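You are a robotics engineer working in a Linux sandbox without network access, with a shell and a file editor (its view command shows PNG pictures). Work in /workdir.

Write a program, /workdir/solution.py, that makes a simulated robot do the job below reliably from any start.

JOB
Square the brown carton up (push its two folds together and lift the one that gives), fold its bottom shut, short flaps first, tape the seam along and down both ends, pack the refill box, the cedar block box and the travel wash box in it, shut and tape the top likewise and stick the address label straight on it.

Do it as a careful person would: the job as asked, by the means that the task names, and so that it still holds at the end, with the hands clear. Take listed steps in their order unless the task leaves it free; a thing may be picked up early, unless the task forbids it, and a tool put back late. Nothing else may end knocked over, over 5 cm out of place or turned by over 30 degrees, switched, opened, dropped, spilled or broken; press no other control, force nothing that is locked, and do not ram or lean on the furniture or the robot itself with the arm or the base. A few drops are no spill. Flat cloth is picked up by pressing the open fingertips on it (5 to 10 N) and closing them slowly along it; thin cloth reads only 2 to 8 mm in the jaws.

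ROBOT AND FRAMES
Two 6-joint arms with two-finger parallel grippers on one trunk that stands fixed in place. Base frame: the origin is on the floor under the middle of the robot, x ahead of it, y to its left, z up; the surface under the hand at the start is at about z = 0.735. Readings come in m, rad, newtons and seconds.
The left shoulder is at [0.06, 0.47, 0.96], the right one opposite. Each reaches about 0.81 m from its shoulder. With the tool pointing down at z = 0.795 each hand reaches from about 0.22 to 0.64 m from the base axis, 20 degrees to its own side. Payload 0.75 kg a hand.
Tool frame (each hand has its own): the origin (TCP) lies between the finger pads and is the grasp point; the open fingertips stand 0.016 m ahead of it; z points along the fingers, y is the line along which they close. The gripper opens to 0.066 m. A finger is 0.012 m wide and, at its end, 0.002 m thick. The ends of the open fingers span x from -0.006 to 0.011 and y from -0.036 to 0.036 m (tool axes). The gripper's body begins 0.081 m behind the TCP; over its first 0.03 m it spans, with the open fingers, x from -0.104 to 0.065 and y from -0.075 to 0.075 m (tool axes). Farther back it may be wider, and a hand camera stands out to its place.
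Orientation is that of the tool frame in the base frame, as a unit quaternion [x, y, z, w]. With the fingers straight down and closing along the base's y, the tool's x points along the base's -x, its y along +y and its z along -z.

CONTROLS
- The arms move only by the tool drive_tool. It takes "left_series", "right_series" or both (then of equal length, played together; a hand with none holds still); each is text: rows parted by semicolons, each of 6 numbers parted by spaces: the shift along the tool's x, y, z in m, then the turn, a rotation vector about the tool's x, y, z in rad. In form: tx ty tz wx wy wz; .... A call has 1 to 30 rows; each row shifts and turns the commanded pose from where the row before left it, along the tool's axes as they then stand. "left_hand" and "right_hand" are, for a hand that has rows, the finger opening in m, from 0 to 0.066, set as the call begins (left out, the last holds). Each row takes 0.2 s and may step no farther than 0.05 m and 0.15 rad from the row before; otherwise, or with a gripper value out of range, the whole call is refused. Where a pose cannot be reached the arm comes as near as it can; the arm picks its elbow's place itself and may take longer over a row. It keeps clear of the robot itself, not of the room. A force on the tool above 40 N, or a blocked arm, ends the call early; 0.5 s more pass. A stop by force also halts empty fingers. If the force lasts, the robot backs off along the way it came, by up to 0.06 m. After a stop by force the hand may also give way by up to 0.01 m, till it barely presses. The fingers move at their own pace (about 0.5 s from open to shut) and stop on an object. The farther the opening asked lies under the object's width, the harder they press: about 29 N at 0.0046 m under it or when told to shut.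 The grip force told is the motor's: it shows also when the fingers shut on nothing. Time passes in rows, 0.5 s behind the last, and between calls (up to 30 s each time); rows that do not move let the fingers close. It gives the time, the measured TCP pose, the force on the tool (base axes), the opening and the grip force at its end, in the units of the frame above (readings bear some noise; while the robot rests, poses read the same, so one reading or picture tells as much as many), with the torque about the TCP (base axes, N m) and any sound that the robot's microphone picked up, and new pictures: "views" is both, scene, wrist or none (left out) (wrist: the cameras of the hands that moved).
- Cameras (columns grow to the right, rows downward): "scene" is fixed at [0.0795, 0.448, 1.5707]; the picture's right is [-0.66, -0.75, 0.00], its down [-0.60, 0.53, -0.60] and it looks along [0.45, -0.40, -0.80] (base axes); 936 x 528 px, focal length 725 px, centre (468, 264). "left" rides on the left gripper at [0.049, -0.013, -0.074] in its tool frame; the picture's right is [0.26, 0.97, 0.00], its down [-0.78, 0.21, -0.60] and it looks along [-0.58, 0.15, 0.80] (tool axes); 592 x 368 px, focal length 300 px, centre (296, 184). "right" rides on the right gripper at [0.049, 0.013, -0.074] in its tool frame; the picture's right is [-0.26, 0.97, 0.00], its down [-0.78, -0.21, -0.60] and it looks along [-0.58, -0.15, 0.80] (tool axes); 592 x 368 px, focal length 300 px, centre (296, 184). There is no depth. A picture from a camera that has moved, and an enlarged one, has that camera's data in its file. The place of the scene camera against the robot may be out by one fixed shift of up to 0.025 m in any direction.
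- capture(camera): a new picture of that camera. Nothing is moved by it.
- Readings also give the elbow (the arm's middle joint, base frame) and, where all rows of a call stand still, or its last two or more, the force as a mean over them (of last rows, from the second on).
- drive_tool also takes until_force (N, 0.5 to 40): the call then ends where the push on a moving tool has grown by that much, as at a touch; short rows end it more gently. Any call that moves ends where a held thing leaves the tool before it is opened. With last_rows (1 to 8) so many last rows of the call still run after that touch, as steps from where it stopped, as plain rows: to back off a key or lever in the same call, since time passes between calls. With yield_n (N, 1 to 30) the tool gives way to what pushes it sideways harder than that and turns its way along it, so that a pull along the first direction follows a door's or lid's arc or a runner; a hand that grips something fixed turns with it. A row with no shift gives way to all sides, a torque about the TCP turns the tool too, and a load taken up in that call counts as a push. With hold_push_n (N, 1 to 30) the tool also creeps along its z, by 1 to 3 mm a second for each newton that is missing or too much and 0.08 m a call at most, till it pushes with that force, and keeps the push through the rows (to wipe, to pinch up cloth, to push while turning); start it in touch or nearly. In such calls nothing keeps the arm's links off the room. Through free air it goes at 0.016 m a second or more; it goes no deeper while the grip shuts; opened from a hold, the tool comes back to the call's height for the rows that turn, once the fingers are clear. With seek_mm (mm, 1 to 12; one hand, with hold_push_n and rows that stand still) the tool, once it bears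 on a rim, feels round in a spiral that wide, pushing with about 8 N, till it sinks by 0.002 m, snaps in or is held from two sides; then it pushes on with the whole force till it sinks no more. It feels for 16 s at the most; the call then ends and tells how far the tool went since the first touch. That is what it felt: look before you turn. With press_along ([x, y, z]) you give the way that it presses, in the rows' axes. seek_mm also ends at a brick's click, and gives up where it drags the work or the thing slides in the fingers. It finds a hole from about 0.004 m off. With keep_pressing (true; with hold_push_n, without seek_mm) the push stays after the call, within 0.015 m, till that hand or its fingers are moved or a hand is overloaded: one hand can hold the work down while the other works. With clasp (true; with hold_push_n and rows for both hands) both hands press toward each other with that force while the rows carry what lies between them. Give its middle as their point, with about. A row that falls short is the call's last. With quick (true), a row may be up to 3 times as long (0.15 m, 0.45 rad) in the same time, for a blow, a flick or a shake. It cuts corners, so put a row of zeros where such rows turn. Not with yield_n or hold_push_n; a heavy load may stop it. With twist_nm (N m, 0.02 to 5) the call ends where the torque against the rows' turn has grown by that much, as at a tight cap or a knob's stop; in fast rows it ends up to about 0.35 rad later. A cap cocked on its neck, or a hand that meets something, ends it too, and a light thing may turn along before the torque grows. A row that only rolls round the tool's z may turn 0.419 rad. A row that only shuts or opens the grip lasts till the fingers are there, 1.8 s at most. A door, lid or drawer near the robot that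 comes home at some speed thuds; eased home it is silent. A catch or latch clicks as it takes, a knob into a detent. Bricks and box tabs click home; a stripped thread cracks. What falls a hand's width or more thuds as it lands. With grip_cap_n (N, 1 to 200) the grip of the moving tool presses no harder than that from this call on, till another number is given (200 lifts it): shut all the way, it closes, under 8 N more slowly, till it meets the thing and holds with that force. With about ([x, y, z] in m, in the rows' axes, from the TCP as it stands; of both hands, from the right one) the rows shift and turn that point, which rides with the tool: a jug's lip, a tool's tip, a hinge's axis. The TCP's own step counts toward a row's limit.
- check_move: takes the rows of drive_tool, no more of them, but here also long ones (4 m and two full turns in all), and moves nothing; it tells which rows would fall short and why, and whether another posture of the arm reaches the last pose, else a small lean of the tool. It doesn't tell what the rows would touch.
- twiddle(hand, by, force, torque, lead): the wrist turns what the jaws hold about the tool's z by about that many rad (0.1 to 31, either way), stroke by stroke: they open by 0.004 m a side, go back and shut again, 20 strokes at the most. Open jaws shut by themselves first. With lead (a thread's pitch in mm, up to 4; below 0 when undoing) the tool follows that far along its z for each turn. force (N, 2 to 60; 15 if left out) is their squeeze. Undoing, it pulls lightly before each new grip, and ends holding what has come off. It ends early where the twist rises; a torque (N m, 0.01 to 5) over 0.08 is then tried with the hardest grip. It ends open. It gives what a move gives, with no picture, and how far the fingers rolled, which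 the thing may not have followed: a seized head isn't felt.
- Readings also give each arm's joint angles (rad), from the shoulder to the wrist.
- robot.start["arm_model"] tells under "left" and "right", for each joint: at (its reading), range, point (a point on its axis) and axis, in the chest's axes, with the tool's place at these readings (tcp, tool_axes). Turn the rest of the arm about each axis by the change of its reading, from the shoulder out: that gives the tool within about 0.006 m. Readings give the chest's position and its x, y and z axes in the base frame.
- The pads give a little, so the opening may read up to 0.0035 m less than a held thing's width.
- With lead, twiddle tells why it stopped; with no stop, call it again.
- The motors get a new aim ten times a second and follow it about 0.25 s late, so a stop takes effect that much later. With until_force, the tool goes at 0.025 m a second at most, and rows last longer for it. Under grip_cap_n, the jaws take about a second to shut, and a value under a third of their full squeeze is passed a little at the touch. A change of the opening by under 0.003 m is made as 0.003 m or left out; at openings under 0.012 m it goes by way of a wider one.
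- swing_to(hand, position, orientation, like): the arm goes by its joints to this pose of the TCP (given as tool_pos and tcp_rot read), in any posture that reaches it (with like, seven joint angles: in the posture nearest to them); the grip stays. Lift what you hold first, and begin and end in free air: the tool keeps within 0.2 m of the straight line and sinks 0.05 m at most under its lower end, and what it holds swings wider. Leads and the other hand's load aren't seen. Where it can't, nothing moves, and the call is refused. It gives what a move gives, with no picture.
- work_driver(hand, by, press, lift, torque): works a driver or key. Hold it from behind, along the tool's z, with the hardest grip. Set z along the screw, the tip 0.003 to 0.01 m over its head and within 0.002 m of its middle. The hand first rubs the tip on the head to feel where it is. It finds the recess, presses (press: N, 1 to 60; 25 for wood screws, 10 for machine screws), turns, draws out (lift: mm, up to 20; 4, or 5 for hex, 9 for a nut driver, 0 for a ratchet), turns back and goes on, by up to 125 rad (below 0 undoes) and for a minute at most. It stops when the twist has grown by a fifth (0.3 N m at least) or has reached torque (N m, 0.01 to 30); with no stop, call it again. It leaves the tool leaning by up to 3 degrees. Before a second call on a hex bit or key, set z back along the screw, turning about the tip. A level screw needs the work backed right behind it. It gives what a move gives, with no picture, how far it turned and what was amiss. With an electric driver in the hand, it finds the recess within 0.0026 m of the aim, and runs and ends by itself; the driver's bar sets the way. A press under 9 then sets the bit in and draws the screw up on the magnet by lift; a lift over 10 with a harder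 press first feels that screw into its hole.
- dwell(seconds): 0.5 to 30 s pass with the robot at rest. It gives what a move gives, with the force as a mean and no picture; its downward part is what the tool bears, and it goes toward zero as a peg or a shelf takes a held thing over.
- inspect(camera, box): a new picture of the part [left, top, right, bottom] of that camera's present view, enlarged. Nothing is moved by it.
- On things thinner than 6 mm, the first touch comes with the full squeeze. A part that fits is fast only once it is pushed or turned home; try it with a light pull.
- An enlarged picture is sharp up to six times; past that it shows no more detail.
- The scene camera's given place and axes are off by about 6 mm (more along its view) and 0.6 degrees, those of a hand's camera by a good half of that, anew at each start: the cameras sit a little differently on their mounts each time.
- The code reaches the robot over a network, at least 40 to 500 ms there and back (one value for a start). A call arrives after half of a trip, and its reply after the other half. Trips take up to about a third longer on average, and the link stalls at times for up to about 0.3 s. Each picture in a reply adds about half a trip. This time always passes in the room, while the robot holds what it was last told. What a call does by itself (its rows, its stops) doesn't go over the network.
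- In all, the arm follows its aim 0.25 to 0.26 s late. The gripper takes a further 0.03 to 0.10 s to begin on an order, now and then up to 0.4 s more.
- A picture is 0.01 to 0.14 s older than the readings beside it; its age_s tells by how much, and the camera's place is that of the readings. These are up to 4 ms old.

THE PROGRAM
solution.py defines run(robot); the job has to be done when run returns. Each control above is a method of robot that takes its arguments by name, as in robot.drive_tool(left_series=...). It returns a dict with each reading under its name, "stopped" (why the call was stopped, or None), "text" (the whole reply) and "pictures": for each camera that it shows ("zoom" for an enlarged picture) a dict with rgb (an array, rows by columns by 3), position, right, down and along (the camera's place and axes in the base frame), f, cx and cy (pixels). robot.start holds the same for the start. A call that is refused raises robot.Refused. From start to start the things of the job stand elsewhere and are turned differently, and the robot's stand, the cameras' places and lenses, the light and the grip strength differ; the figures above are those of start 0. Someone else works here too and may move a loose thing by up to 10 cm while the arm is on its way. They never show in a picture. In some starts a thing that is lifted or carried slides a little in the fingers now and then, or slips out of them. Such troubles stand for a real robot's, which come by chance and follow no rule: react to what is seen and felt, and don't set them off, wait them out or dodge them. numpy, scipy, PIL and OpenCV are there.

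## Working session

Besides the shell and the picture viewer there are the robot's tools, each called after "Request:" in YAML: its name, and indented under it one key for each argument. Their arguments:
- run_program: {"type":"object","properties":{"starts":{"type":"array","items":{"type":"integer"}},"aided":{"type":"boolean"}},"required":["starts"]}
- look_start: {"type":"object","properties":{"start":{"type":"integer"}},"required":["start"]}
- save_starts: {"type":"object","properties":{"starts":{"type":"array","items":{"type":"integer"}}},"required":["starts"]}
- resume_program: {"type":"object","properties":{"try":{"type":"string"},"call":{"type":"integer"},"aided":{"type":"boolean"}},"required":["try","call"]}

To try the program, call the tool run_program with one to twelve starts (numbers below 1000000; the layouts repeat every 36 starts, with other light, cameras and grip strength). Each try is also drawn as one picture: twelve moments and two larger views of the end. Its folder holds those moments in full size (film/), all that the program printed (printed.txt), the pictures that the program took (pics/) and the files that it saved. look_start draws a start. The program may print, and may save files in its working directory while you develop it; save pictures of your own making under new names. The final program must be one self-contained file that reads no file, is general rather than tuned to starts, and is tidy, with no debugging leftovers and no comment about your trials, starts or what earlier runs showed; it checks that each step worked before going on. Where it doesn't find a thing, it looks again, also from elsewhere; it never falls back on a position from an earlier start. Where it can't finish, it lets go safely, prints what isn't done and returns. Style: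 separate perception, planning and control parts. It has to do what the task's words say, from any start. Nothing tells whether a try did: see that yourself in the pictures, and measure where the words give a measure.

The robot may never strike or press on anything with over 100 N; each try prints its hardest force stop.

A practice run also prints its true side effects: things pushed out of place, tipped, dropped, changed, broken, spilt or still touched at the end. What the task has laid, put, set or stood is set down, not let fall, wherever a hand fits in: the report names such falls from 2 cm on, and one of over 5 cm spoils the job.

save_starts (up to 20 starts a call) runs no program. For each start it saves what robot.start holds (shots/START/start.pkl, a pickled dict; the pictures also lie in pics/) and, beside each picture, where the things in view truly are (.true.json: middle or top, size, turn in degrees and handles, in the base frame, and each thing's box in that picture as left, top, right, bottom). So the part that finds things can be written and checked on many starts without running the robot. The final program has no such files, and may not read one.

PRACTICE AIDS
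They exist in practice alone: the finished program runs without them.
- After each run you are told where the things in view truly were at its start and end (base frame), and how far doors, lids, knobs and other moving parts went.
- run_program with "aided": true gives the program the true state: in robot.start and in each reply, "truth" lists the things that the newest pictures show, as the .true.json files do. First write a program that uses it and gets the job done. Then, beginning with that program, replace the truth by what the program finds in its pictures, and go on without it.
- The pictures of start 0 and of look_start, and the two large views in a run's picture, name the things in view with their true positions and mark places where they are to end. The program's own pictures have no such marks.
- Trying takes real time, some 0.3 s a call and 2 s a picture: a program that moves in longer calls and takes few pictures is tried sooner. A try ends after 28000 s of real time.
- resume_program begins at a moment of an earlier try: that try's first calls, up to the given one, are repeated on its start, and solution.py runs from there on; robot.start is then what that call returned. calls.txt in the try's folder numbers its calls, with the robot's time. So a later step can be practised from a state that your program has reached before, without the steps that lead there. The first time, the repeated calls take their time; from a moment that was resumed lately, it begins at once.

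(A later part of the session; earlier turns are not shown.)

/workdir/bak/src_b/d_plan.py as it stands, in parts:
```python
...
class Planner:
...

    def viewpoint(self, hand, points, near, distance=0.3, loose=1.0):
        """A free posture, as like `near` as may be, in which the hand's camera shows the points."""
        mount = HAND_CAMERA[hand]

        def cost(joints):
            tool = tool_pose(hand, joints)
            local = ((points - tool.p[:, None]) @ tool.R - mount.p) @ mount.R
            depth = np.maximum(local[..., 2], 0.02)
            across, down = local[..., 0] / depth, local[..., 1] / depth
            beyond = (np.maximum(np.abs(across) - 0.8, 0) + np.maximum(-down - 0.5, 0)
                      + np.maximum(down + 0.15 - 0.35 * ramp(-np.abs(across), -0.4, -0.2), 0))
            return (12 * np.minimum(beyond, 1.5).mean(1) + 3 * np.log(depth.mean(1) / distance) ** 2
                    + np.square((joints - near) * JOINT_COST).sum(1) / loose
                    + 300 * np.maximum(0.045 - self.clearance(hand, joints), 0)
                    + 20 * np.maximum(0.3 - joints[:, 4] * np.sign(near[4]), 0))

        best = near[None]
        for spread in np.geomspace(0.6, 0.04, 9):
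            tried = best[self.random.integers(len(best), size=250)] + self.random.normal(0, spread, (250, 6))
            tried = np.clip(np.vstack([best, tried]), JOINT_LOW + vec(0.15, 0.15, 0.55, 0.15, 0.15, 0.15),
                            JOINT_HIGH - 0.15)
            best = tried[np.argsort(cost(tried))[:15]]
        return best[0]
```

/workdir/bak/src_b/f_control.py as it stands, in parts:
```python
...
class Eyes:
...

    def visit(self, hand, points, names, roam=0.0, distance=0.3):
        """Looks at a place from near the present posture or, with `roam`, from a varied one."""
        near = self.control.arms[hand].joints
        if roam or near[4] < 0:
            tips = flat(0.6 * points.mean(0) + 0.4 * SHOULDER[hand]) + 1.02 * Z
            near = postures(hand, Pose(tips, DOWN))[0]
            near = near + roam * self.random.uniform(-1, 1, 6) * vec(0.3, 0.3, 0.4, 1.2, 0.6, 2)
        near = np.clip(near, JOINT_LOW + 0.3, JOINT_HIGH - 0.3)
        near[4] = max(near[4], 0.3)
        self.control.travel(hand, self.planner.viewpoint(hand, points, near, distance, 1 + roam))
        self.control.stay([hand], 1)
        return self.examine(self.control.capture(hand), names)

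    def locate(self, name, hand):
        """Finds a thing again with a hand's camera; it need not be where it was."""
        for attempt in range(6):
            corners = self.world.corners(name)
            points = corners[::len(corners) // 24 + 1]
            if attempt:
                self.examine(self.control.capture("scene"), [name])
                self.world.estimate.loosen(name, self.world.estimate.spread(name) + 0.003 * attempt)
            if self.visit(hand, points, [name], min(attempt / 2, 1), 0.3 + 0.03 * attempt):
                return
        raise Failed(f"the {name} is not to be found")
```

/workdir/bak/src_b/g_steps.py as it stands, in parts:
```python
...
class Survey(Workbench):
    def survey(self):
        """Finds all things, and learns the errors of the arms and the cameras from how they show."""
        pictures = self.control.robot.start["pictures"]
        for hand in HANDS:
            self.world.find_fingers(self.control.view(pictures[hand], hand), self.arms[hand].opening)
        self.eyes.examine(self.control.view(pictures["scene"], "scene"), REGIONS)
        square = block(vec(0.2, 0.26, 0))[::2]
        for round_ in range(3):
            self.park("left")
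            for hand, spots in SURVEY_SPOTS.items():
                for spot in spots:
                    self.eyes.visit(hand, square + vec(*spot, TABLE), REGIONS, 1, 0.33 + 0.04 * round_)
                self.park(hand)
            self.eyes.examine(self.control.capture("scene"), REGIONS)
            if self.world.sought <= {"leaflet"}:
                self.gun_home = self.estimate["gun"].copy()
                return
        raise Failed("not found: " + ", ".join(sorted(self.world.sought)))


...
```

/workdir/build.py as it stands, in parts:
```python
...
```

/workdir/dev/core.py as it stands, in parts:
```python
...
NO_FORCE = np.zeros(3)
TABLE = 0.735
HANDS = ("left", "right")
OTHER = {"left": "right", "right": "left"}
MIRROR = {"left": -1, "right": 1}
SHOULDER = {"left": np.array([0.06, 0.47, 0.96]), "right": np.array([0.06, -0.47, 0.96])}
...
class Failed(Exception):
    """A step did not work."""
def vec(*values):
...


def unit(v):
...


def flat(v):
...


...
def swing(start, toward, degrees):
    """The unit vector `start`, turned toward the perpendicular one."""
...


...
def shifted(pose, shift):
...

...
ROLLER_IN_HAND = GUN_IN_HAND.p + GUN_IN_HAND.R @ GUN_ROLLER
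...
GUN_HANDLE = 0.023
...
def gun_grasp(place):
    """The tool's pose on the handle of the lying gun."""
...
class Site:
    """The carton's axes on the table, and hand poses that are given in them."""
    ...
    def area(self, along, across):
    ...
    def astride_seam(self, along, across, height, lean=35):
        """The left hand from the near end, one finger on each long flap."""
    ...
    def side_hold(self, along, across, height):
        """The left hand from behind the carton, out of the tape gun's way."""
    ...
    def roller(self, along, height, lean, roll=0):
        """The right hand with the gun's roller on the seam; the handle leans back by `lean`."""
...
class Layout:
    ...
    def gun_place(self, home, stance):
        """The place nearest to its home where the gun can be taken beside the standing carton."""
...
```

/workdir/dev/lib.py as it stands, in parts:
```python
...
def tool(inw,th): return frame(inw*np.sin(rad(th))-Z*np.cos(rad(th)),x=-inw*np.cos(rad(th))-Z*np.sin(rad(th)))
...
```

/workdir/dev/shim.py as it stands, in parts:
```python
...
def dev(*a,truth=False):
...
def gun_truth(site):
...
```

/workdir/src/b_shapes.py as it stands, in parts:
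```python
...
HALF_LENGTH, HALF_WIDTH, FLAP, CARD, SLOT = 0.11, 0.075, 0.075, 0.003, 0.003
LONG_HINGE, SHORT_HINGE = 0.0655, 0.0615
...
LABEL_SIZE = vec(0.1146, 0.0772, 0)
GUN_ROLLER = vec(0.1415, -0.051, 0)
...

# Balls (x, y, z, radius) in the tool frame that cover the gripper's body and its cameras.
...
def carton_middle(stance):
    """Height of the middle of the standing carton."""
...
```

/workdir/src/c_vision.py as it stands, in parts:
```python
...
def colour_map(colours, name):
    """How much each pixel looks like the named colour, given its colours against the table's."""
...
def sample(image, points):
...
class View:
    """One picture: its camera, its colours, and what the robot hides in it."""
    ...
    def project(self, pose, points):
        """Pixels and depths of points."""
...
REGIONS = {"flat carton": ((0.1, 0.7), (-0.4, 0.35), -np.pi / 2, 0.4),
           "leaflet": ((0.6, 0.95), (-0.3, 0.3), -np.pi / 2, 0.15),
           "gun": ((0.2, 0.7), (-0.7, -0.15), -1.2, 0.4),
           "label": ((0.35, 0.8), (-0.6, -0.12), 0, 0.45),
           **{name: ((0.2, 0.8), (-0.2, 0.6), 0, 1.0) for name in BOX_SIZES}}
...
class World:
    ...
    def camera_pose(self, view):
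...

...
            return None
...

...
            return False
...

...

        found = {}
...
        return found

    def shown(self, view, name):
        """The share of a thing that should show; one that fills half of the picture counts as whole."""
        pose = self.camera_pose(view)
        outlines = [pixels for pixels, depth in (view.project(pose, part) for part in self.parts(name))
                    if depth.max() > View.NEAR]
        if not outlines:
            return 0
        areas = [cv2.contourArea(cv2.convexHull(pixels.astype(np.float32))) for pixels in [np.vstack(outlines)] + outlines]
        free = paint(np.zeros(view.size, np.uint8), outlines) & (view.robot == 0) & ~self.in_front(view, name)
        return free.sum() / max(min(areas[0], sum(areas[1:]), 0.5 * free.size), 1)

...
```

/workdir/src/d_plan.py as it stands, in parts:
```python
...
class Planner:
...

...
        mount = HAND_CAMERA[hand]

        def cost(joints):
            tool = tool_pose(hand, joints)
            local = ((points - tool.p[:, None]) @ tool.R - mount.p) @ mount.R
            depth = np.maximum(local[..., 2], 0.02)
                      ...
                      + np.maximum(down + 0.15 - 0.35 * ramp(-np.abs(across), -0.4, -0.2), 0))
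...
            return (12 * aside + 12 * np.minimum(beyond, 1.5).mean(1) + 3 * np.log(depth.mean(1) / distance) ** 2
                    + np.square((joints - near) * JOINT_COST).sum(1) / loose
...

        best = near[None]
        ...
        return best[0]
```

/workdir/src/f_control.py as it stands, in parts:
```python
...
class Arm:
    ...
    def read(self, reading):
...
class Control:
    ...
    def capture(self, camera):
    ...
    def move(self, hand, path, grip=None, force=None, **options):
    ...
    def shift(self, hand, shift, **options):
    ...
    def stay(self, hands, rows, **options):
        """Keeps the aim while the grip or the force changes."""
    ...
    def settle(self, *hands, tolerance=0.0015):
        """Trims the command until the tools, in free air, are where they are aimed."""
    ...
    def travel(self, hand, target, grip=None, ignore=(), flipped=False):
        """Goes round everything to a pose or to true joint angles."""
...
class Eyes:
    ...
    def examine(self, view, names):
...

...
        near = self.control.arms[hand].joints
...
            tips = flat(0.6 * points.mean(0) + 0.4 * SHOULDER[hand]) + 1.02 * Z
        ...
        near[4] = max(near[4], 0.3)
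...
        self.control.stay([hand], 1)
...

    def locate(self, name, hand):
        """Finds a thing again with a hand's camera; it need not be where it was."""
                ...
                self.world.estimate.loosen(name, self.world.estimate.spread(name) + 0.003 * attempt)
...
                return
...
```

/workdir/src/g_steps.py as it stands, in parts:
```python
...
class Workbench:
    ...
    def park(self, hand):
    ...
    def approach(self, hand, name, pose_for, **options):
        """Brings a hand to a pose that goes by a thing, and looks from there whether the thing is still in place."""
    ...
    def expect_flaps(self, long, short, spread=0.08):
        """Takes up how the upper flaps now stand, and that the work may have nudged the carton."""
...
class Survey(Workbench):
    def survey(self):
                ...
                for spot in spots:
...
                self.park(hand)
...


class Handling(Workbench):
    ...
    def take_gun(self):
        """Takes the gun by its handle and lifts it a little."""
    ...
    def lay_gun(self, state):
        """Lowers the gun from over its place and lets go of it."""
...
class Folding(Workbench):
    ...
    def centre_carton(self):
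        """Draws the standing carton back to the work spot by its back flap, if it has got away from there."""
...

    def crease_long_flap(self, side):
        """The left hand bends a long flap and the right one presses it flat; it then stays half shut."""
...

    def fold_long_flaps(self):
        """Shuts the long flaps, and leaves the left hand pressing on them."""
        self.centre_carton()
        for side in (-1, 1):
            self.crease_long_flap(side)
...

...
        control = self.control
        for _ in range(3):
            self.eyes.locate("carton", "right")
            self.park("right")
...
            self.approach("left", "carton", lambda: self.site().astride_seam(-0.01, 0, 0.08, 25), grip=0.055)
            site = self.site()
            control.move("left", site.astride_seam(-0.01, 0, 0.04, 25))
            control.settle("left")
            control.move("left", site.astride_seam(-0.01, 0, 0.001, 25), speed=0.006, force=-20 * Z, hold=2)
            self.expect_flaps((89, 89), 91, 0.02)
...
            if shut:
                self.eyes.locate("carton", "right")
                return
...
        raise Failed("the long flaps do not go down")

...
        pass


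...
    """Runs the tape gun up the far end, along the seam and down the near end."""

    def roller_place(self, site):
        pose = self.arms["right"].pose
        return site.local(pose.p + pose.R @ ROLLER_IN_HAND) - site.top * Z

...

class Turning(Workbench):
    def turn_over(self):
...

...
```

```bash
cd /workdir && python3 - <<'E'
p='src/g_steps.py'; s=open(p).read()
a=s.index('    def crease_long_flap'); b=s.index('class Turning')
old=s[a:b]
crease=old[:old.index('    def fold_long_flaps')]
new=crease+'''    def fold_long_flaps(self):
        """Shuts the long flaps, and leaves the left hand pressing on them."""
        self.centre_carton()
        for side in (-1, 1):
            self.crease_long_flap(side)
        self.hold_long_flaps()

    def hold_long_flaps(self):
        """Presses both long flaps shut with the left hand, from half shut."""
        control = self.control
        for _ in range(3):
            self.eyes.locate("carton", "right")
            self.park("right")
            self.carry_carton_back()
            self.approach("left", "carton", lambda: self.site().astride_seam(-0.01, 0, 0.08, 25), grip=0.055)
            site = self.site()
            control.move("left", site.astride_seam(-0.01, 0, 0.04, 25))
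            control.settle("left")
            control.move("left", site.astride_seam(-0.01, 0, 0.001, 25), speed=0.006, force=-20 * Z, hold=2)
            self.expect_flaps((89, 89), 91, 0.02)
            shut = self.world.seam_is_shut(control.capture("left"))
            dev("held", site.local(self.arms["left"].tips) - site.top * Z, shut, truth=True)
            if shut:
                self.eyes.locate("carton", "right")
                return
            control.move("left", site.astride_seam(-0.01, 0, 0.08, 25), speed=0.01, force=NO_FORCE)
            self.expect_flaps((50, 50), 91, 0.2)
        raise Failed("the long flaps do not go down")

    def carry_carton_back(self):
        pass


class Taping(Handling, Folding):
    """Runs the tape gun up the far end, along the seam and down the near end."""

    def roller_place(self, site):
        pose = self.arms["right"].pose
        return site.local(pose.p + pose.R @ ROLLER_IN_HAND) - site.top * Z

    def roll_to(self, site, along, height, lean, roll=1.5, **options):
        self.control.move("right", site.roller(along, height, lean, roll), **{"speed": 0.008, "turning": 0.06, **options})
        dev("  roll", "%.0f %.0f %.0f" % (1000 * along, 1000 * height, lean), (1000 * self.roller_place(site)).round().astype(int), "P", site.local(site.centre + self.arms["right"].push).round().astype(int), "rips", self.control.sounds.count("rip"), gun_truth(site))
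        if self.arms["right"].opening < GUN_HANDLE / 2:
            raise Failed("the tape gun slipped out of the hand")

    def roll_on_wall(self, site, along, *pose):
        """Rolls to a height on an end wall and presses hard enough for the tape; gives the aim along the carton."""
        inward = -np.sign(along)
        self.roll_to(site, along, *pose)
        while inward * self.arms["right"].push @ site.along < 5.2 and abs(along) > 0.06:
            along += 0.008 * inward
            self.roll_to(site, along, *pose)
        return along

    def roll_on_top(self, site, along, lean):
        """Rolls along the top, aimed just under where the roller bears; gives how far it has sunk."""
        before = self.roller_place(site)[2]
        self.roll_to(site, along, np.clip(before - 0.003, -0.015, 0.025), lean, force=-7 * Z)
        return before - self.roller_place(site)[2]

    def steady_carton(self, site, across, force):
        self.control.move("left", site.side_hold(0.025, across, 0.02))
        self.control.settle("left")
        self.control.move("left", site.side_hold(0.025, across, 0.004), speed=0.01)
        self.control.stay(["left"], 3, force={"left": -force * Z})

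    def lift_left_hand(self):
        self.control.stay(["left"], 2, force={"left": NO_FORCE})
        self.control.shift("left", 0.025 * Z, speed=0.015)

    def tape_far_end(self, site):
        """Starts the tape on the far wall and rolls up over the edge."""
        self.control.travel("right", site.roller(0.15, 0.045, 18, 7))
        self.control.settle("right")
        self.roll_to(site, 0.15, -0.035, 32, speed=0.02)
        along = 0.094
        for height in (-0.035, -0.022, -0.01):
            along = self.roll_on_wall(site, along, height, 32)
        for height in np.arange(0, 0.056, 0.005):
            self.roll_to(site, along, height, 32)
            if height > 0.01 and self.roller_place(site)[0] < along + 0.01:
                break
        self.roll_to(site, 0.08, height, 14)

    def tape_seam(self, site):
        """Rolls along the seam until the roller drops off the near edge; gives where that is."""
        self.roll_to(site, 0.08, 0.009, 14, speed=0.005)
        for along in (0.08, 0.08, 0.07, 0.058, 0.045):
            self.roll_on_top(site, along, 13)
        self.lift_left_hand()
        self.control.move("left", site.astride_seam(-0.055, 0.01, 0.05))
        self.control.travel("left", site.side_hold(-0.04, 0.085, 0.045))
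        self.steady_carton(site, 0.058, 15)
        for along, lean in ((0.02, 5), (-0.005, -5), (-0.03, -15), (-0.055, -25), (-0.075, -33)):
            self.roll_on_top(site, along, lean)
        top = self.roller_place(site)[2]
        for along in np.arange(-0.083, -0.16, -0.008):
            self.roll_to(site, along, top - 0.003, -33)
            if self.roller_place(site)[2] < top - 0.007:
                break
        return along - 0.008, top - 0.018

    def tape_near_end(self, site, edge, height):
        """Rolls down the near wall, and tips the gun and draws it off so that its blade cuts the tape."""
        self.roll_to(site, edge, height, -48, 7, force=NO_FORCE)
        self.lift_left_hand()
        self.steady_carton(site, 0, 22)
        self.roll_to(site, edge, height, -68, 11)
        along = edge + 0.03
        for drop in (0, 0.012, 0.024, 0.036):
            along = self.roll_on_wall(site, along, height - drop, -68, 11)
        cuts, height = self.control.sounds.count("snap"), height - 0.036
        for along, lean in ((along, -56), (along, -48), (along, -40), (-0.14, -35), (-0.175, -30)):
            if self.control.sounds.count("snap") == cuts:
                self.roll_to(site, along, height, lean, 9, speed=0.012)
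        self.control.move("right", [site.roller(*stop) for stop in (
            (min(along, -0.15), height + 0.01, -38, 9), (-0.17, 0.04, -30, 10), (-0.12, 0.11, -20, 12))], speed=0.02)

    def run_tape(self, across):
        """One stroke with the gun, `across` beside where the seam is thought to be."""
        control, stance = self.control, self.world.carton.stance
        self.take_gun()
        control.shift("right", 0.2 * Z - 0.04 * Y)
        site = self.site()
        site = Site(site.state + across * site.across, stance)
        control.sounds.clear()
        self.tape_far_end(site)
        self.tape_near_end(site, *self.tape_seam(site))
        dev("tape", control.sounds.count("rip"), control.sounds.count("snap"), truth=True)
        self.lift_left_hand()
        control.shift("left", 0.07 * Z + 0.08 * unit(flat(SHOULDER["left"] - site.centre)))
        place = self.layout.gun_place(self.gun_home, stance)
        control.travel("right", shifted(gun_grasp(self.world.things["gun"].pose(place)), 0.22 * Z - 0.03 * Y))
        self.lay_gun(place)

    def is_taped(self):
        """Looks at the carton from both ends for tape all along the seam and down the end walls."""
        self.expect_flaps((85, 85), 91, 0.25)
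        taped = {}
        for hand in HANDS[::-1]:
            self.park(OTHER[hand])
            self.eyes.locate("carton", hand)
            site, end = self.site(), MIRROR[hand]
            points = np.vstack([site.area((-0.03 * end, 0.113 * end), (-0.06, 0.06)) + site.top * Z,
                                site.area((0.113 * end,), (-0.06, 0.06)) + (site.top - 0.06) * Z])
            view = self.eyes.look(hand, points, distance=0.25, side=swing(end * site.along, Z, 45))
            self.eyes.examine(view, ["carton"])
            for spot, contrast in self.world.tape_contrast(view).items():
                taped[spot] = max(contrast, taped.get(spot, 0))
        dev("taped", np.degrees(self.estimate["carton"][4::2]), [taped.get(spot, -9) for spot in range(13)])
        return len(taped) == len(TAPE_SPOTS) and min(taped.values()) > 0.04

    def tape(self):
        for attempt, across in enumerate((0, 0, 0.009, -0.009)):
            if attempt:
                self.hold_long_flaps()
            self.run_tape(across)
            if self.is_taped():
                self.expect_flaps((90, 90), 91, 0.01)
                return
        raise Failed("the tape does not stick all along the seam")


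'''
s=s[:a]+new+s[b:]
open(p,'w').write(s)

p='src/b_shapes.py'; s=open(p).read()
s=s.replace('''GUN_ROLLER = vec(0.1415, -0.051, 0)
''','''GUN_ROLLER = vec(0.1415, -0.051, 0)
# Places that the tape has to cover, from the middle of the carton's top, each with the way it faces.
TAPE_SPOTS = ([(vec(-HALF_LENGTH - CARD, 0, -0.028), -X)]
              + [(along * X, Z) for along in np.linspace(-0.095, 0.095, 11)]
              + [(vec(HALF_LENGTH + CARD, 0, -0.028), X)])
''')
open(p,'w').write(s)

p='src/c_vision.py'; s=open(p).read()
s=s.replace('''    def shown(self, view, name):''','''    def patch(self, view, centre, normal, size):
        """Colours on a patch of the carton that is given from the middle of its top; none if it does not show."""
        camera, (origin, rotation) = self.camera_pose(view), self.place("carton")
        grid = np.mgrid[-0.5:0.5:15j, -0.5:0.5:15j].reshape(2, -1).T * size
        local = centre + grid @ np.array([np.cross(Y, normal), Y])
        points = origin + (carton_middle(self.carton.stance) + LONG_HINGE + CARD) * Z + local @ rotation.T
        pixels, depth = view.project(camera, points)
        shown = ((pixels > 2).all(1) & (pixels < vec(*view.size[::-1]) - 3).all(1) & (depth > View.NEAR)
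                 & (sample(view.robot, pixels[None])[0] == 0))
        if shown.mean() < 0.6 or unit(camera.p - points.mean(0)) @ rotation @ normal < 0.25:
            return None
        return sample(view.colours, pixels[None, shown])[0]

    def seam_is_shut(self, view):
        """Whether the middle of the top shows as even card, with no more than a slit in it."""
        colours = self.patch(view, 0.01 * X, Z, vec(0.04, 0.04))
        if colours is None:
            return False
        dev("  seam", np.percentile(colours[:, 2] - np.median(colours[:, 2]), [5, 10, 15, 25, 75, 90]), np.median(colours, 0))
        return bool((np.abs(colours[:, 2] - np.median(colours[:, 2])) < 0.35).mean() > 0.82
                    and colour_map(colours[None], "card").mean() > 0.7)

    def tape_contrast(self, view):
        """For each tape spot that shows: how much redder it is than the card beside it."""
        def redness(centre, normal):
            colours = self.patch(view, centre, normal, vec(0.01, 0.02))
            return None if colours is None else np.median(colours[:, 0] / 2 - colours[:, 1])

        found = {}
        for spot, (centre, normal) in enumerate(TAPE_SPOTS):
            middle, *sides = (redness(centre + across * Y, normal) for across in (0, -0.05, 0.05))
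            sides = [side for side in sides if side is not None]
            if middle is not None and sides:
                found[spot] = middle - np.mean(sides)
        return found

    def shown(self, view, name):''')
open(p,'w').write(s)

p='src/d_plan.py'; s=open(p).read()
s=s.replace('''    def viewpoint(self, hand, points, near, distance=0.3, loose=1.0):
        """A free posture, as like `near` as may be, in which the hand's camera shows the points."""''','''    def viewpoint(self, hand, points, near, distance, loose, side):
        """A free posture, as like `near` as may be, in which the hand's camera shows the points from that side."""''')
s=s.replace('''            return (12 * np.minimum(beyond, 1.5).mean(1)''','''            sight = tool.p + tool.R @ mount.p - points.mean(0)
            aside = np.linalg.norm(side) - sight @ side / np.linalg.norm(sight, axis=1)
            return (12 * aside + 12 * np.minimum(beyond, 1.5).mean(1)''')
open(p,'w').write(s)

p='src/f_control.py'; s=open(p).read()
s=s.replace('''    def visit(self, hand, points, names, roam=0.0, distance=0.3):
        """Looks at a place from near the present posture or, with `roam`, from a varied one."""
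        near = self.control.arms[hand].joints
        if roam or near[4] < 0:''','''    def look(self, hand, points, roam=0.0, distance=0.3, side=NO_FORCE):
        """A picture of a place from near the present posture or, with `roam`, from a varied one."""
        near = self.control.arms[hand].joints
        if roam or side.any() or near[4] < 0:''')
s=s.replace('''        self.control.travel(hand, self.planner.viewpoint(hand, points, near, distance, 1 + roam))
        self.control.stay([hand], 1)
        return self.examine(self.control.capture(hand), names)
''','''        self.control.travel(hand, self.planner.viewpoint(hand, points, near, distance, 1 + roam + 3 * side.any(), side))
        self.control.stay([hand], 1)
        return self.control.capture(hand)
''')
s=s.replace("if self.visit(hand, points, [name], min(attempt / 2, 1), 0.3 + 0.03 * attempt):","if self.examine(self.look(hand, points, min(attempt / 2, 1), 0.3 + 0.03 * attempt), [name]):")
open(p,'w').write(s)
p='src/g_steps.py'; s=open(p).read()
s=s.replace("self.eyes.visit(hand, square + vec(*spot, TABLE), REGIONS, 1, 0.33 + 0.04 * round_)","self.eyes.examine(self.eyes.look(hand, square + vec(*spot, TABLE), 1, 0.33 + 0.04 * round_), REGIONS)")
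open(p,'w').write(s)
E
grep -n "visit" src/*.py dev/fake.py; python3 build.py dev resume=081_start3:5,084_start26:5,080_start0:4 to=6 gun=1
```

```text
resume 081_start3 call 279
resume 084_start26 call 262
resume 080_start0 call 216
built 2463 lines
```

Request:
resume_program:
  try: "080_start0"
  call: 216
  aided: true

```text
start 0: the program ran to its end; ended at 557 s after 209 calls; force stops 0; side effects: none; picture: runs/085_start0/film.png
truly, at the start (base frame, m): brown carton middle [0.451, 0.082, 0.737], turned -119.0 degrees; brown carton inside top [0.398, 0.11, 0.814], turned -119.0 degrees; cedar block box middle [0.499, 0.309, 0.75], turned 7.0 degrees; travel wash box middle [0.688, 0.302, 0.752], turned 102.0 degrees; address label middle [0.596, -0.307, 0.81], turned -113.0 degrees; brown carton left bottom flap middle [0.38, 0.161, 0.744], turned to 0.0 degrees (shut 90.0, open 0.0); brown carton back wall middle [0.379, -0.05, 0.746], turned to 178.0 degrees (shut 90.0, open 0.0); brown carton back bottom flap middle [0.288, 0.0, 0.746], turned to 0.0 degrees (shut 90.0, open 0.0); brown carton front bottom flap middle [0.36, 0.132, 0.737], turned to 0.0 degrees (shut 90.0, open 0.0); brown carton left wall middle [0.468, 0.113, 0.744], turned to 2.0 degrees (shut 90.0, open 0.0); brown carton back top flap middle [0.47, -0.099, 0.746], turned to 0.0 degrees (shut 90.0, open 0.0); brown carton front top flap middle [0.542, 0.032, 0.737], turned to 0.0 degrees (shut 90.0, open 0.0); brown carton left top flap middle [0.555, 0.065, 0.744], turned to 0.0 degrees (shut 90.0, open 0.0); red tape gun middle [0.407, -0.3, 0.764], turned -75.0 degrees; carton leaflet middle [0.747, 0.006, 0.868], turned -93.0 degrees
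truly, at the end (base frame, m): brown carton middle [0.295, -0.105, 0.876], turned -38.0 degrees; refill box middle [0.324, 0.322, 0.755], turned -74.0 degrees; brown carton inside top [0.342, -0.045, 0.936], turned -38.0 degrees; cedar block box middle [0.499, 0.309, 0.75], turned 7.0 degrees; travel wash box middle [0.606, 0.374, 0.752], turned 105.0 degrees; address label middle [0.596, -0.307, 0.81], turned -113.0 degrees; brown carton left bottom flap middle [0.286, -0.003, 0.936], turned to 92.8 degrees (shut 90.0, open 0.0); brown carton left wall middle [0.257, 0.022, 0.876], turned to 87.5 degrees (shut 90.0, open 0.0); brown carton front bottom flap middle [0.318, -0.075, 0.942], turned to 90.3 degrees (shut 90.0, open 0.0); brown carton back bottom flap middle [0.371, -0.019, 0.942], turned to 90.4 degrees (shut 90.0, open 0.0); brown carton back wall middle [0.395, 0.011, 0.876], turned to 92.5 degrees (shut 90.0, open 0.0); brown carton right bottom flap middle [0.404, -0.092, 0.937], turned to 92.5 degrees (shut 90.0, open 0.0); brown carton left top flap middle [0.257, 0.022, 0.777], turned to 0.0 degrees (shut 90.0, open 0.0); brown carton back top flap middle [0.394, 0.011, 0.773], turned to 1.0 degrees (shut 90.0, open 0.0); brown carton right wall middle [0.433, -0.116, 0.876], turned to 87.5 degrees (shut 90.0, open 0.0); red tape gun middle [0.385, -0.326, 0.764], turned -64.0 degrees
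truly, parts that move: brown carton left bottom flap turns from 90 (shut) to 0 (open) degrees: 0 at the start, 0 to 161.5 on the way, 92.8 at the end; brown carton back wall turns from 90 (shut) to 0 (open) degrees: 178 at the start, 45 to 178 on the way, 92.5 at the end; brown carton back bottom flap turns from 90 (shut) to 0 (open) degrees: 0 at the start, -9.3 to 90.4 on the way, 90.4 at the end; brown carton front bottom flap turns from 90 (shut) to 0 (open) degrees: 0 at the start, -4.1 to 90.4 on the way, 90.3 at the end; brown carton left wall turns from 90 (shut) to 0 (open) degrees: 2 at the start, 2 to 135 on the way, 87.5 at the end; brown carton back top flap turns from 90 (shut) to 0 (open) degrees: 0 at the start, -0.8 to 1.7 on the way, 1 at the end; brown carton front top flap turns from 90 (shut) to 0 (open) degrees: 0 at the start, 0 to 1.9 on the way, 0.7 at the end; brown carton left top flap turns from 90 (shut) to 0 (open) degrees: 0 at the start, 0 to 0 on the way, 0 at the end
ALL DONE
```

```bash
cd /workdir && cat runs/085_start0/log.txt | cut -c1-200 | head -100
```

```text
219   see r car 0.70(1 2 1) [90  0 92 -1 91]
225   see l car 0.93(-2 1 2) [90 -1 92 -1 91]
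230 end pinch -1 2.3 [0.7 -1.5 -1.0] 
236 crease 74 2.3 [-0.7 -1.7 -0.9] [1.4 -0.8 2.2] C[0.3, -0.098, 0.876] y-38 t90 bbf=-1 fbf=75 ftf=1 lbf=93 lw=87 rbf=93
239 let go C[0.3, -0.098, 0.876] y-38 t90 bbf=-1 fbf=77 lbf=93 lw=88 rbf=92
241 flat [31.1 -21.7 1.3] C[0.299, -0.098, 0.876] y-38 t90 bbf=-1 fbf=90 ftf=1 lbf=93 lw=88 rbf=92
244 rest C[0.299, -0.1, 0.876] y-38 t90 bbf=-1 fbf=50 ftf=1 lbf=93 lw=87 rbf=92
247   see r car 0.88(1 2 1) [88 50 92  0 92]
252   see l car 0.78(-0 2 1) [88 50 93  0 93]
256 end pinch 1 2.5 [-1.3 -1.3 -3.8] 
262 crease 74 2.5 [0.9 -1.1 -2.2] [-0.2 0.2 -0.0] C[0.297, -0.106, 0.876] y-38 t90 bbf=75 btf=1 fbf=50 lbf=93 lw=87 rbf=92
265 let go C[0.297, -0.106, 0.876] y-38 t90 bbf=77 fbf=50 lbf=93 lw=87 rbf=92
267 flat [29.6 18.6 1.2] C[0.296, -0.108, 0.876] y-38 t90 bbf=90 btf=-1 fbf=50 lbf=93 lw=87 rbf=92
270 rest C[0.296, -0.108, 0.876] y-38 t90 bbf=50 btf=1 fbf=50 ftf=1 lbf=93 lw=87 rbf=92
273   see r car 0.89(-1 3 0) [88 54 91 54 91]
277   see l car 0.78(-1 2 0) [88 51 91 51 88]
283   seam [-1.83 -83.8 -71.4 -43.7 38.3 62.6] [0.547 66.0 -125.9] 
284 held [-12.9 3.0 -1.4] True C[0.296, -0.108, 0.876] y-38 t90 bbf=90 btf=1 fbf=90 lbf=93 lw=87 rbf=92
287   see r car 0.83(-1 3 -0) [87 89 91 89 91]
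=== 5 fold the bottom's long flaps done: call 287 t 396 cpu 5
290   see r gun 0.78(3 2 0)
294 gun 21.8 [-0.1 0.8 -1.0] 
301   roll 150 -35 32 [151 0 -37] P [0 -3 3] rips 0 | gam 32 roll 1 tilt 90 roller (153 -6 -37) c(2 -2 0)  
303   roll 94 -35 32 [119 -1 -41] P [-5 -1 0] rips 1 | gam 27 roll 2 tilt 91 roller (129 -10 -48) c(2 -2 0)  
305   roll 86 -35 32 [114 -1 -41] P [-6 -1 0] rips 1 | gam 25 roll 2 tilt 91 roller (128 -8 -51) c(2 -2 0)  
307   roll 86 -22 32 [112 -2 -30] P [-5 -1 0] rips 1 | gam 25 roll 2 tilt 91 roller (128 -9 -42) c(2 -2 0)  
309   roll 78 -22 32 [109 0 -26] P [-6 0 -1] rips 2 | gam 24 roll 3 tilt 91 roller (127 -7 -40) c(2 -2 0)  
311   roll 78 -10 32 [108 -2 -16] P [-6 2 -1] rips 3 | gam 23 roll 2 tilt 91 roller (128 -9 -32) c(2 -2 0)  
313   roll 78 0 32 [107 -2 -8] P [-6 0 0] rips 3 | gam 23 roll 2 tilt 91 roller (128 -9 -24) c(2 -2 0)  
315   roll 78 5 32 [107 -2 -2] P [-6 0 0] rips 4 | gam 23 roll 2 tilt 91 roller (128 -9 -18) c(2 -2 0)  
317   roll 78 10 32 [107 -1 3] P [-5 0 1] rips 4 | gam 23 roll 2 tilt 91 roller (128 -8 -13) c(2 -2 0)  
319   roll 78 15 32 [107 -1 7] P [-5 -2 1] rips 4 | gam 23 roll 2 tilt 91 roller (128 -8 -8) c(2 -2 0)  
321   roll 78 20 32 [106 -1 14] P [-5 0 0] rips 4 | gam 23 roll 2 tilt 91 roller (127 -9 -2) c(2 -2 0)  
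323   roll 78 25 32 [102 0 19] P [-5 -3 0] rips 5 | gam 24 roll 1 tilt 91 roller (122 -10 4) c(2 -2 0)  
325   roll 78 30 32 [77 -2 28] P [1 1 1] rips 5 | gam 31 roll 1 tilt 90 roller (79 -7 24) c(2 -2 0)  
327   roll 80 30 14 [81 0 28] P [0 -1 -1] rips 5 | gam 13 roll 1 tilt 91 roller (86 -6 25) c(2 -2 0)  
329   roll 80 9 14 [78 2 15] P [0 0 -2] rips 6 | gam 13 roll 2 tilt 92 roller (82 -3 12) c(2 -2 0)  
331   roll 80 12 13 [81 0 13] P [0 -2 -5] rips 6 | gam 13 roll 1 tilt 91 roller (82 -6 11) c(2 -2 0)  
333   roll 80 10 13 [80 0 13] P [0 -3 -4] rips 6 | gam 13 roll 1 tilt 91 roller (81 -6 11) c(2 -2 0)  
335   roll 70 10 13 [76 0 13] P [-1 0 -8] rips 6 | gam 13 roll 1 tilt 91 roller (76 -7 11) c(2 -2 0)  
337   roll 58 10 13 [64 -1 13] P [-1 2 -9] rips 7 | gam 13 roll 1 tilt 91 roller (65 -7 11) c(2 -2 0)  
339   roll 45 10 13 [51 -2 13] P [-1 2 -9] rips 8 | gam 13 roll 1 tilt 91 roller (52 -7 11) c(2 -2 0)  
350   roll 20 9 5 [25 0 12] P [-1 -5 -3] rips 9 | gam 6 roll -0 tilt 90 roller (23 -11 11) c(3 -3 0)  
352   roll -5 9 -5 [1 1 12] P [-1 -1 -7] rips 10 | gam -4 roll -1 tilt 90 roller (-1 -11 12) c(3 -3 0)  
354   roll -30 9 -15 [-24 2 12] P [-1 -3 -3] rips 12 | gam -15 roll -1 tilt 90 roller (-25 -9 11) c(2 -3 0)  
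356   roll -55 9 -25 [-50 0 11] P [-1 0 -7] rips 13 | gam -26 roll -1 tilt 90 roller (-48 -9 11) c(2 -3 0)  
358   roll -75 8 -33 [-70 1 10] P [0 -3 -6] rips 14 | gam -35 roll -1 tilt 90 roller (-66 -9 12) c(2 -3 0)  
360   roll -83 7 -33 [-75 1 10] P [-1 -2 -7] rips 14 | gam -34 roll -2 tilt 90 roller (-72 -11 10) c(2 -3 0)  
362   roll -91 7 -33 [-85 2 9] P [-1 -3 -7] rips 15 | gam -35 roll -1 tilt 90 roller (-81 -9 12) c(2 -3 0)  
364   roll -99 7 -33 [-93 2 10] P [-1 -3 -6] rips 15 | gam -35 roll -1 tilt 90 roller (-88 -9 12) c(2 -3 0)  
366   roll -107 7 -33 [-101 2 10] P [-1 -2 -7] rips 16 | gam -35 roll -2 tilt 90 roller (-96 -10 12) c(2 -3 0)  
368   roll -115 7 -33 [-112 1 9] P [0 -2 -7] rips 16 | gam -35 roll -1 tilt 90 roller (-107 -9 12) c(2 -3 0)  
370   roll -123 7 -33 [-130 -6 -6] P [1 0 -1] rips 16 | gam -33 roll -3 tilt 88 roller (-126 -15 -4) c(2 -3 0)  
372   roll -131 -8 -48 [-133 -3 -13] P [0 -1 3] rips 16 | gam -48 roll 3 tilt 92 roller (-130 -13 -14) c(2 -3 0)  
381   roll -131 -8 -68 [-131 -1 -11] P [0 0 2] rips 16 | gam -68 roll 8 tilt 93 roller (-129 -9 -11) c(0 -2 0)  
383   roll -101 -8 -68 [-123 -4 -16] P [5 1 0] rips 17 | gam -63 roll 11 tilt 94 roller (-129 -6 -27) c(0 -2 0)  
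385   roll -93 -8 -68 [-118 -4 -17] P [6 1 1] rips 17 | gam -60 roll 13 tilt 94 roller (-131 -3 -34) c(0 -2 0)  
387   roll -93 -20 -68 [-118 -2 -25] P [5 0 1] rips 18 | gam -60 roll 13 tilt 95 roller (-129 -0 -42) c(0 -2 0)  
389   roll -93 -32 -68 [-118 -2 -36] P [5 0 1] rips 18 | gam -60 roll 13 tilt 95 roller (-129 -0 -53) c(0 -2 0)  
391   roll -93 -44 -68 [-117 -2 -48] P [5 0 1] rips 18 | gam -60 roll 13 tilt 95 roller (-130 -1 -66) c(0 -2 0)  
393   roll -93 -44 -56 [-113 -3 -52] P [5 -1 1] rips 18 | gam -49 roll 10 tilt 95 roller (-128 -2 -66) c(0 -2 0)  
   !! 394 heard: snap
395   roll -93 -44 -48 [-114 -4 -49] P [4 1 0] rips 18 | gam -41 roll 10 tilt 96 roller (-131 -3 -61) c(0 -2 0)  
397 tape 18 1 C[0.295, -0.106, 0.876] y-38 t90 bbf=90 btf=1 fbf=90 lbf=93 lw=88 rbf=92
410   see r gun 0.78(3 2 0)
414   see r car 0.87(0 2 0) [88 85 91 84 86]
418   see r car 0.88(0 3 0) [88 85 91 84 85]
422   see l car 0.92 [88 85 91 84 86]
425   see l car 0.81(0 3 0) [88 86 91 84 86]
425 taped [86.4 84.2] 217.2 209.0 213.5 215.4 216.6 213.4 214.7 212.0 211.5 211.9 208.2 209.7 168.5 
=== 6 tape the bottom done: call 425 t 557 cpu 4
```

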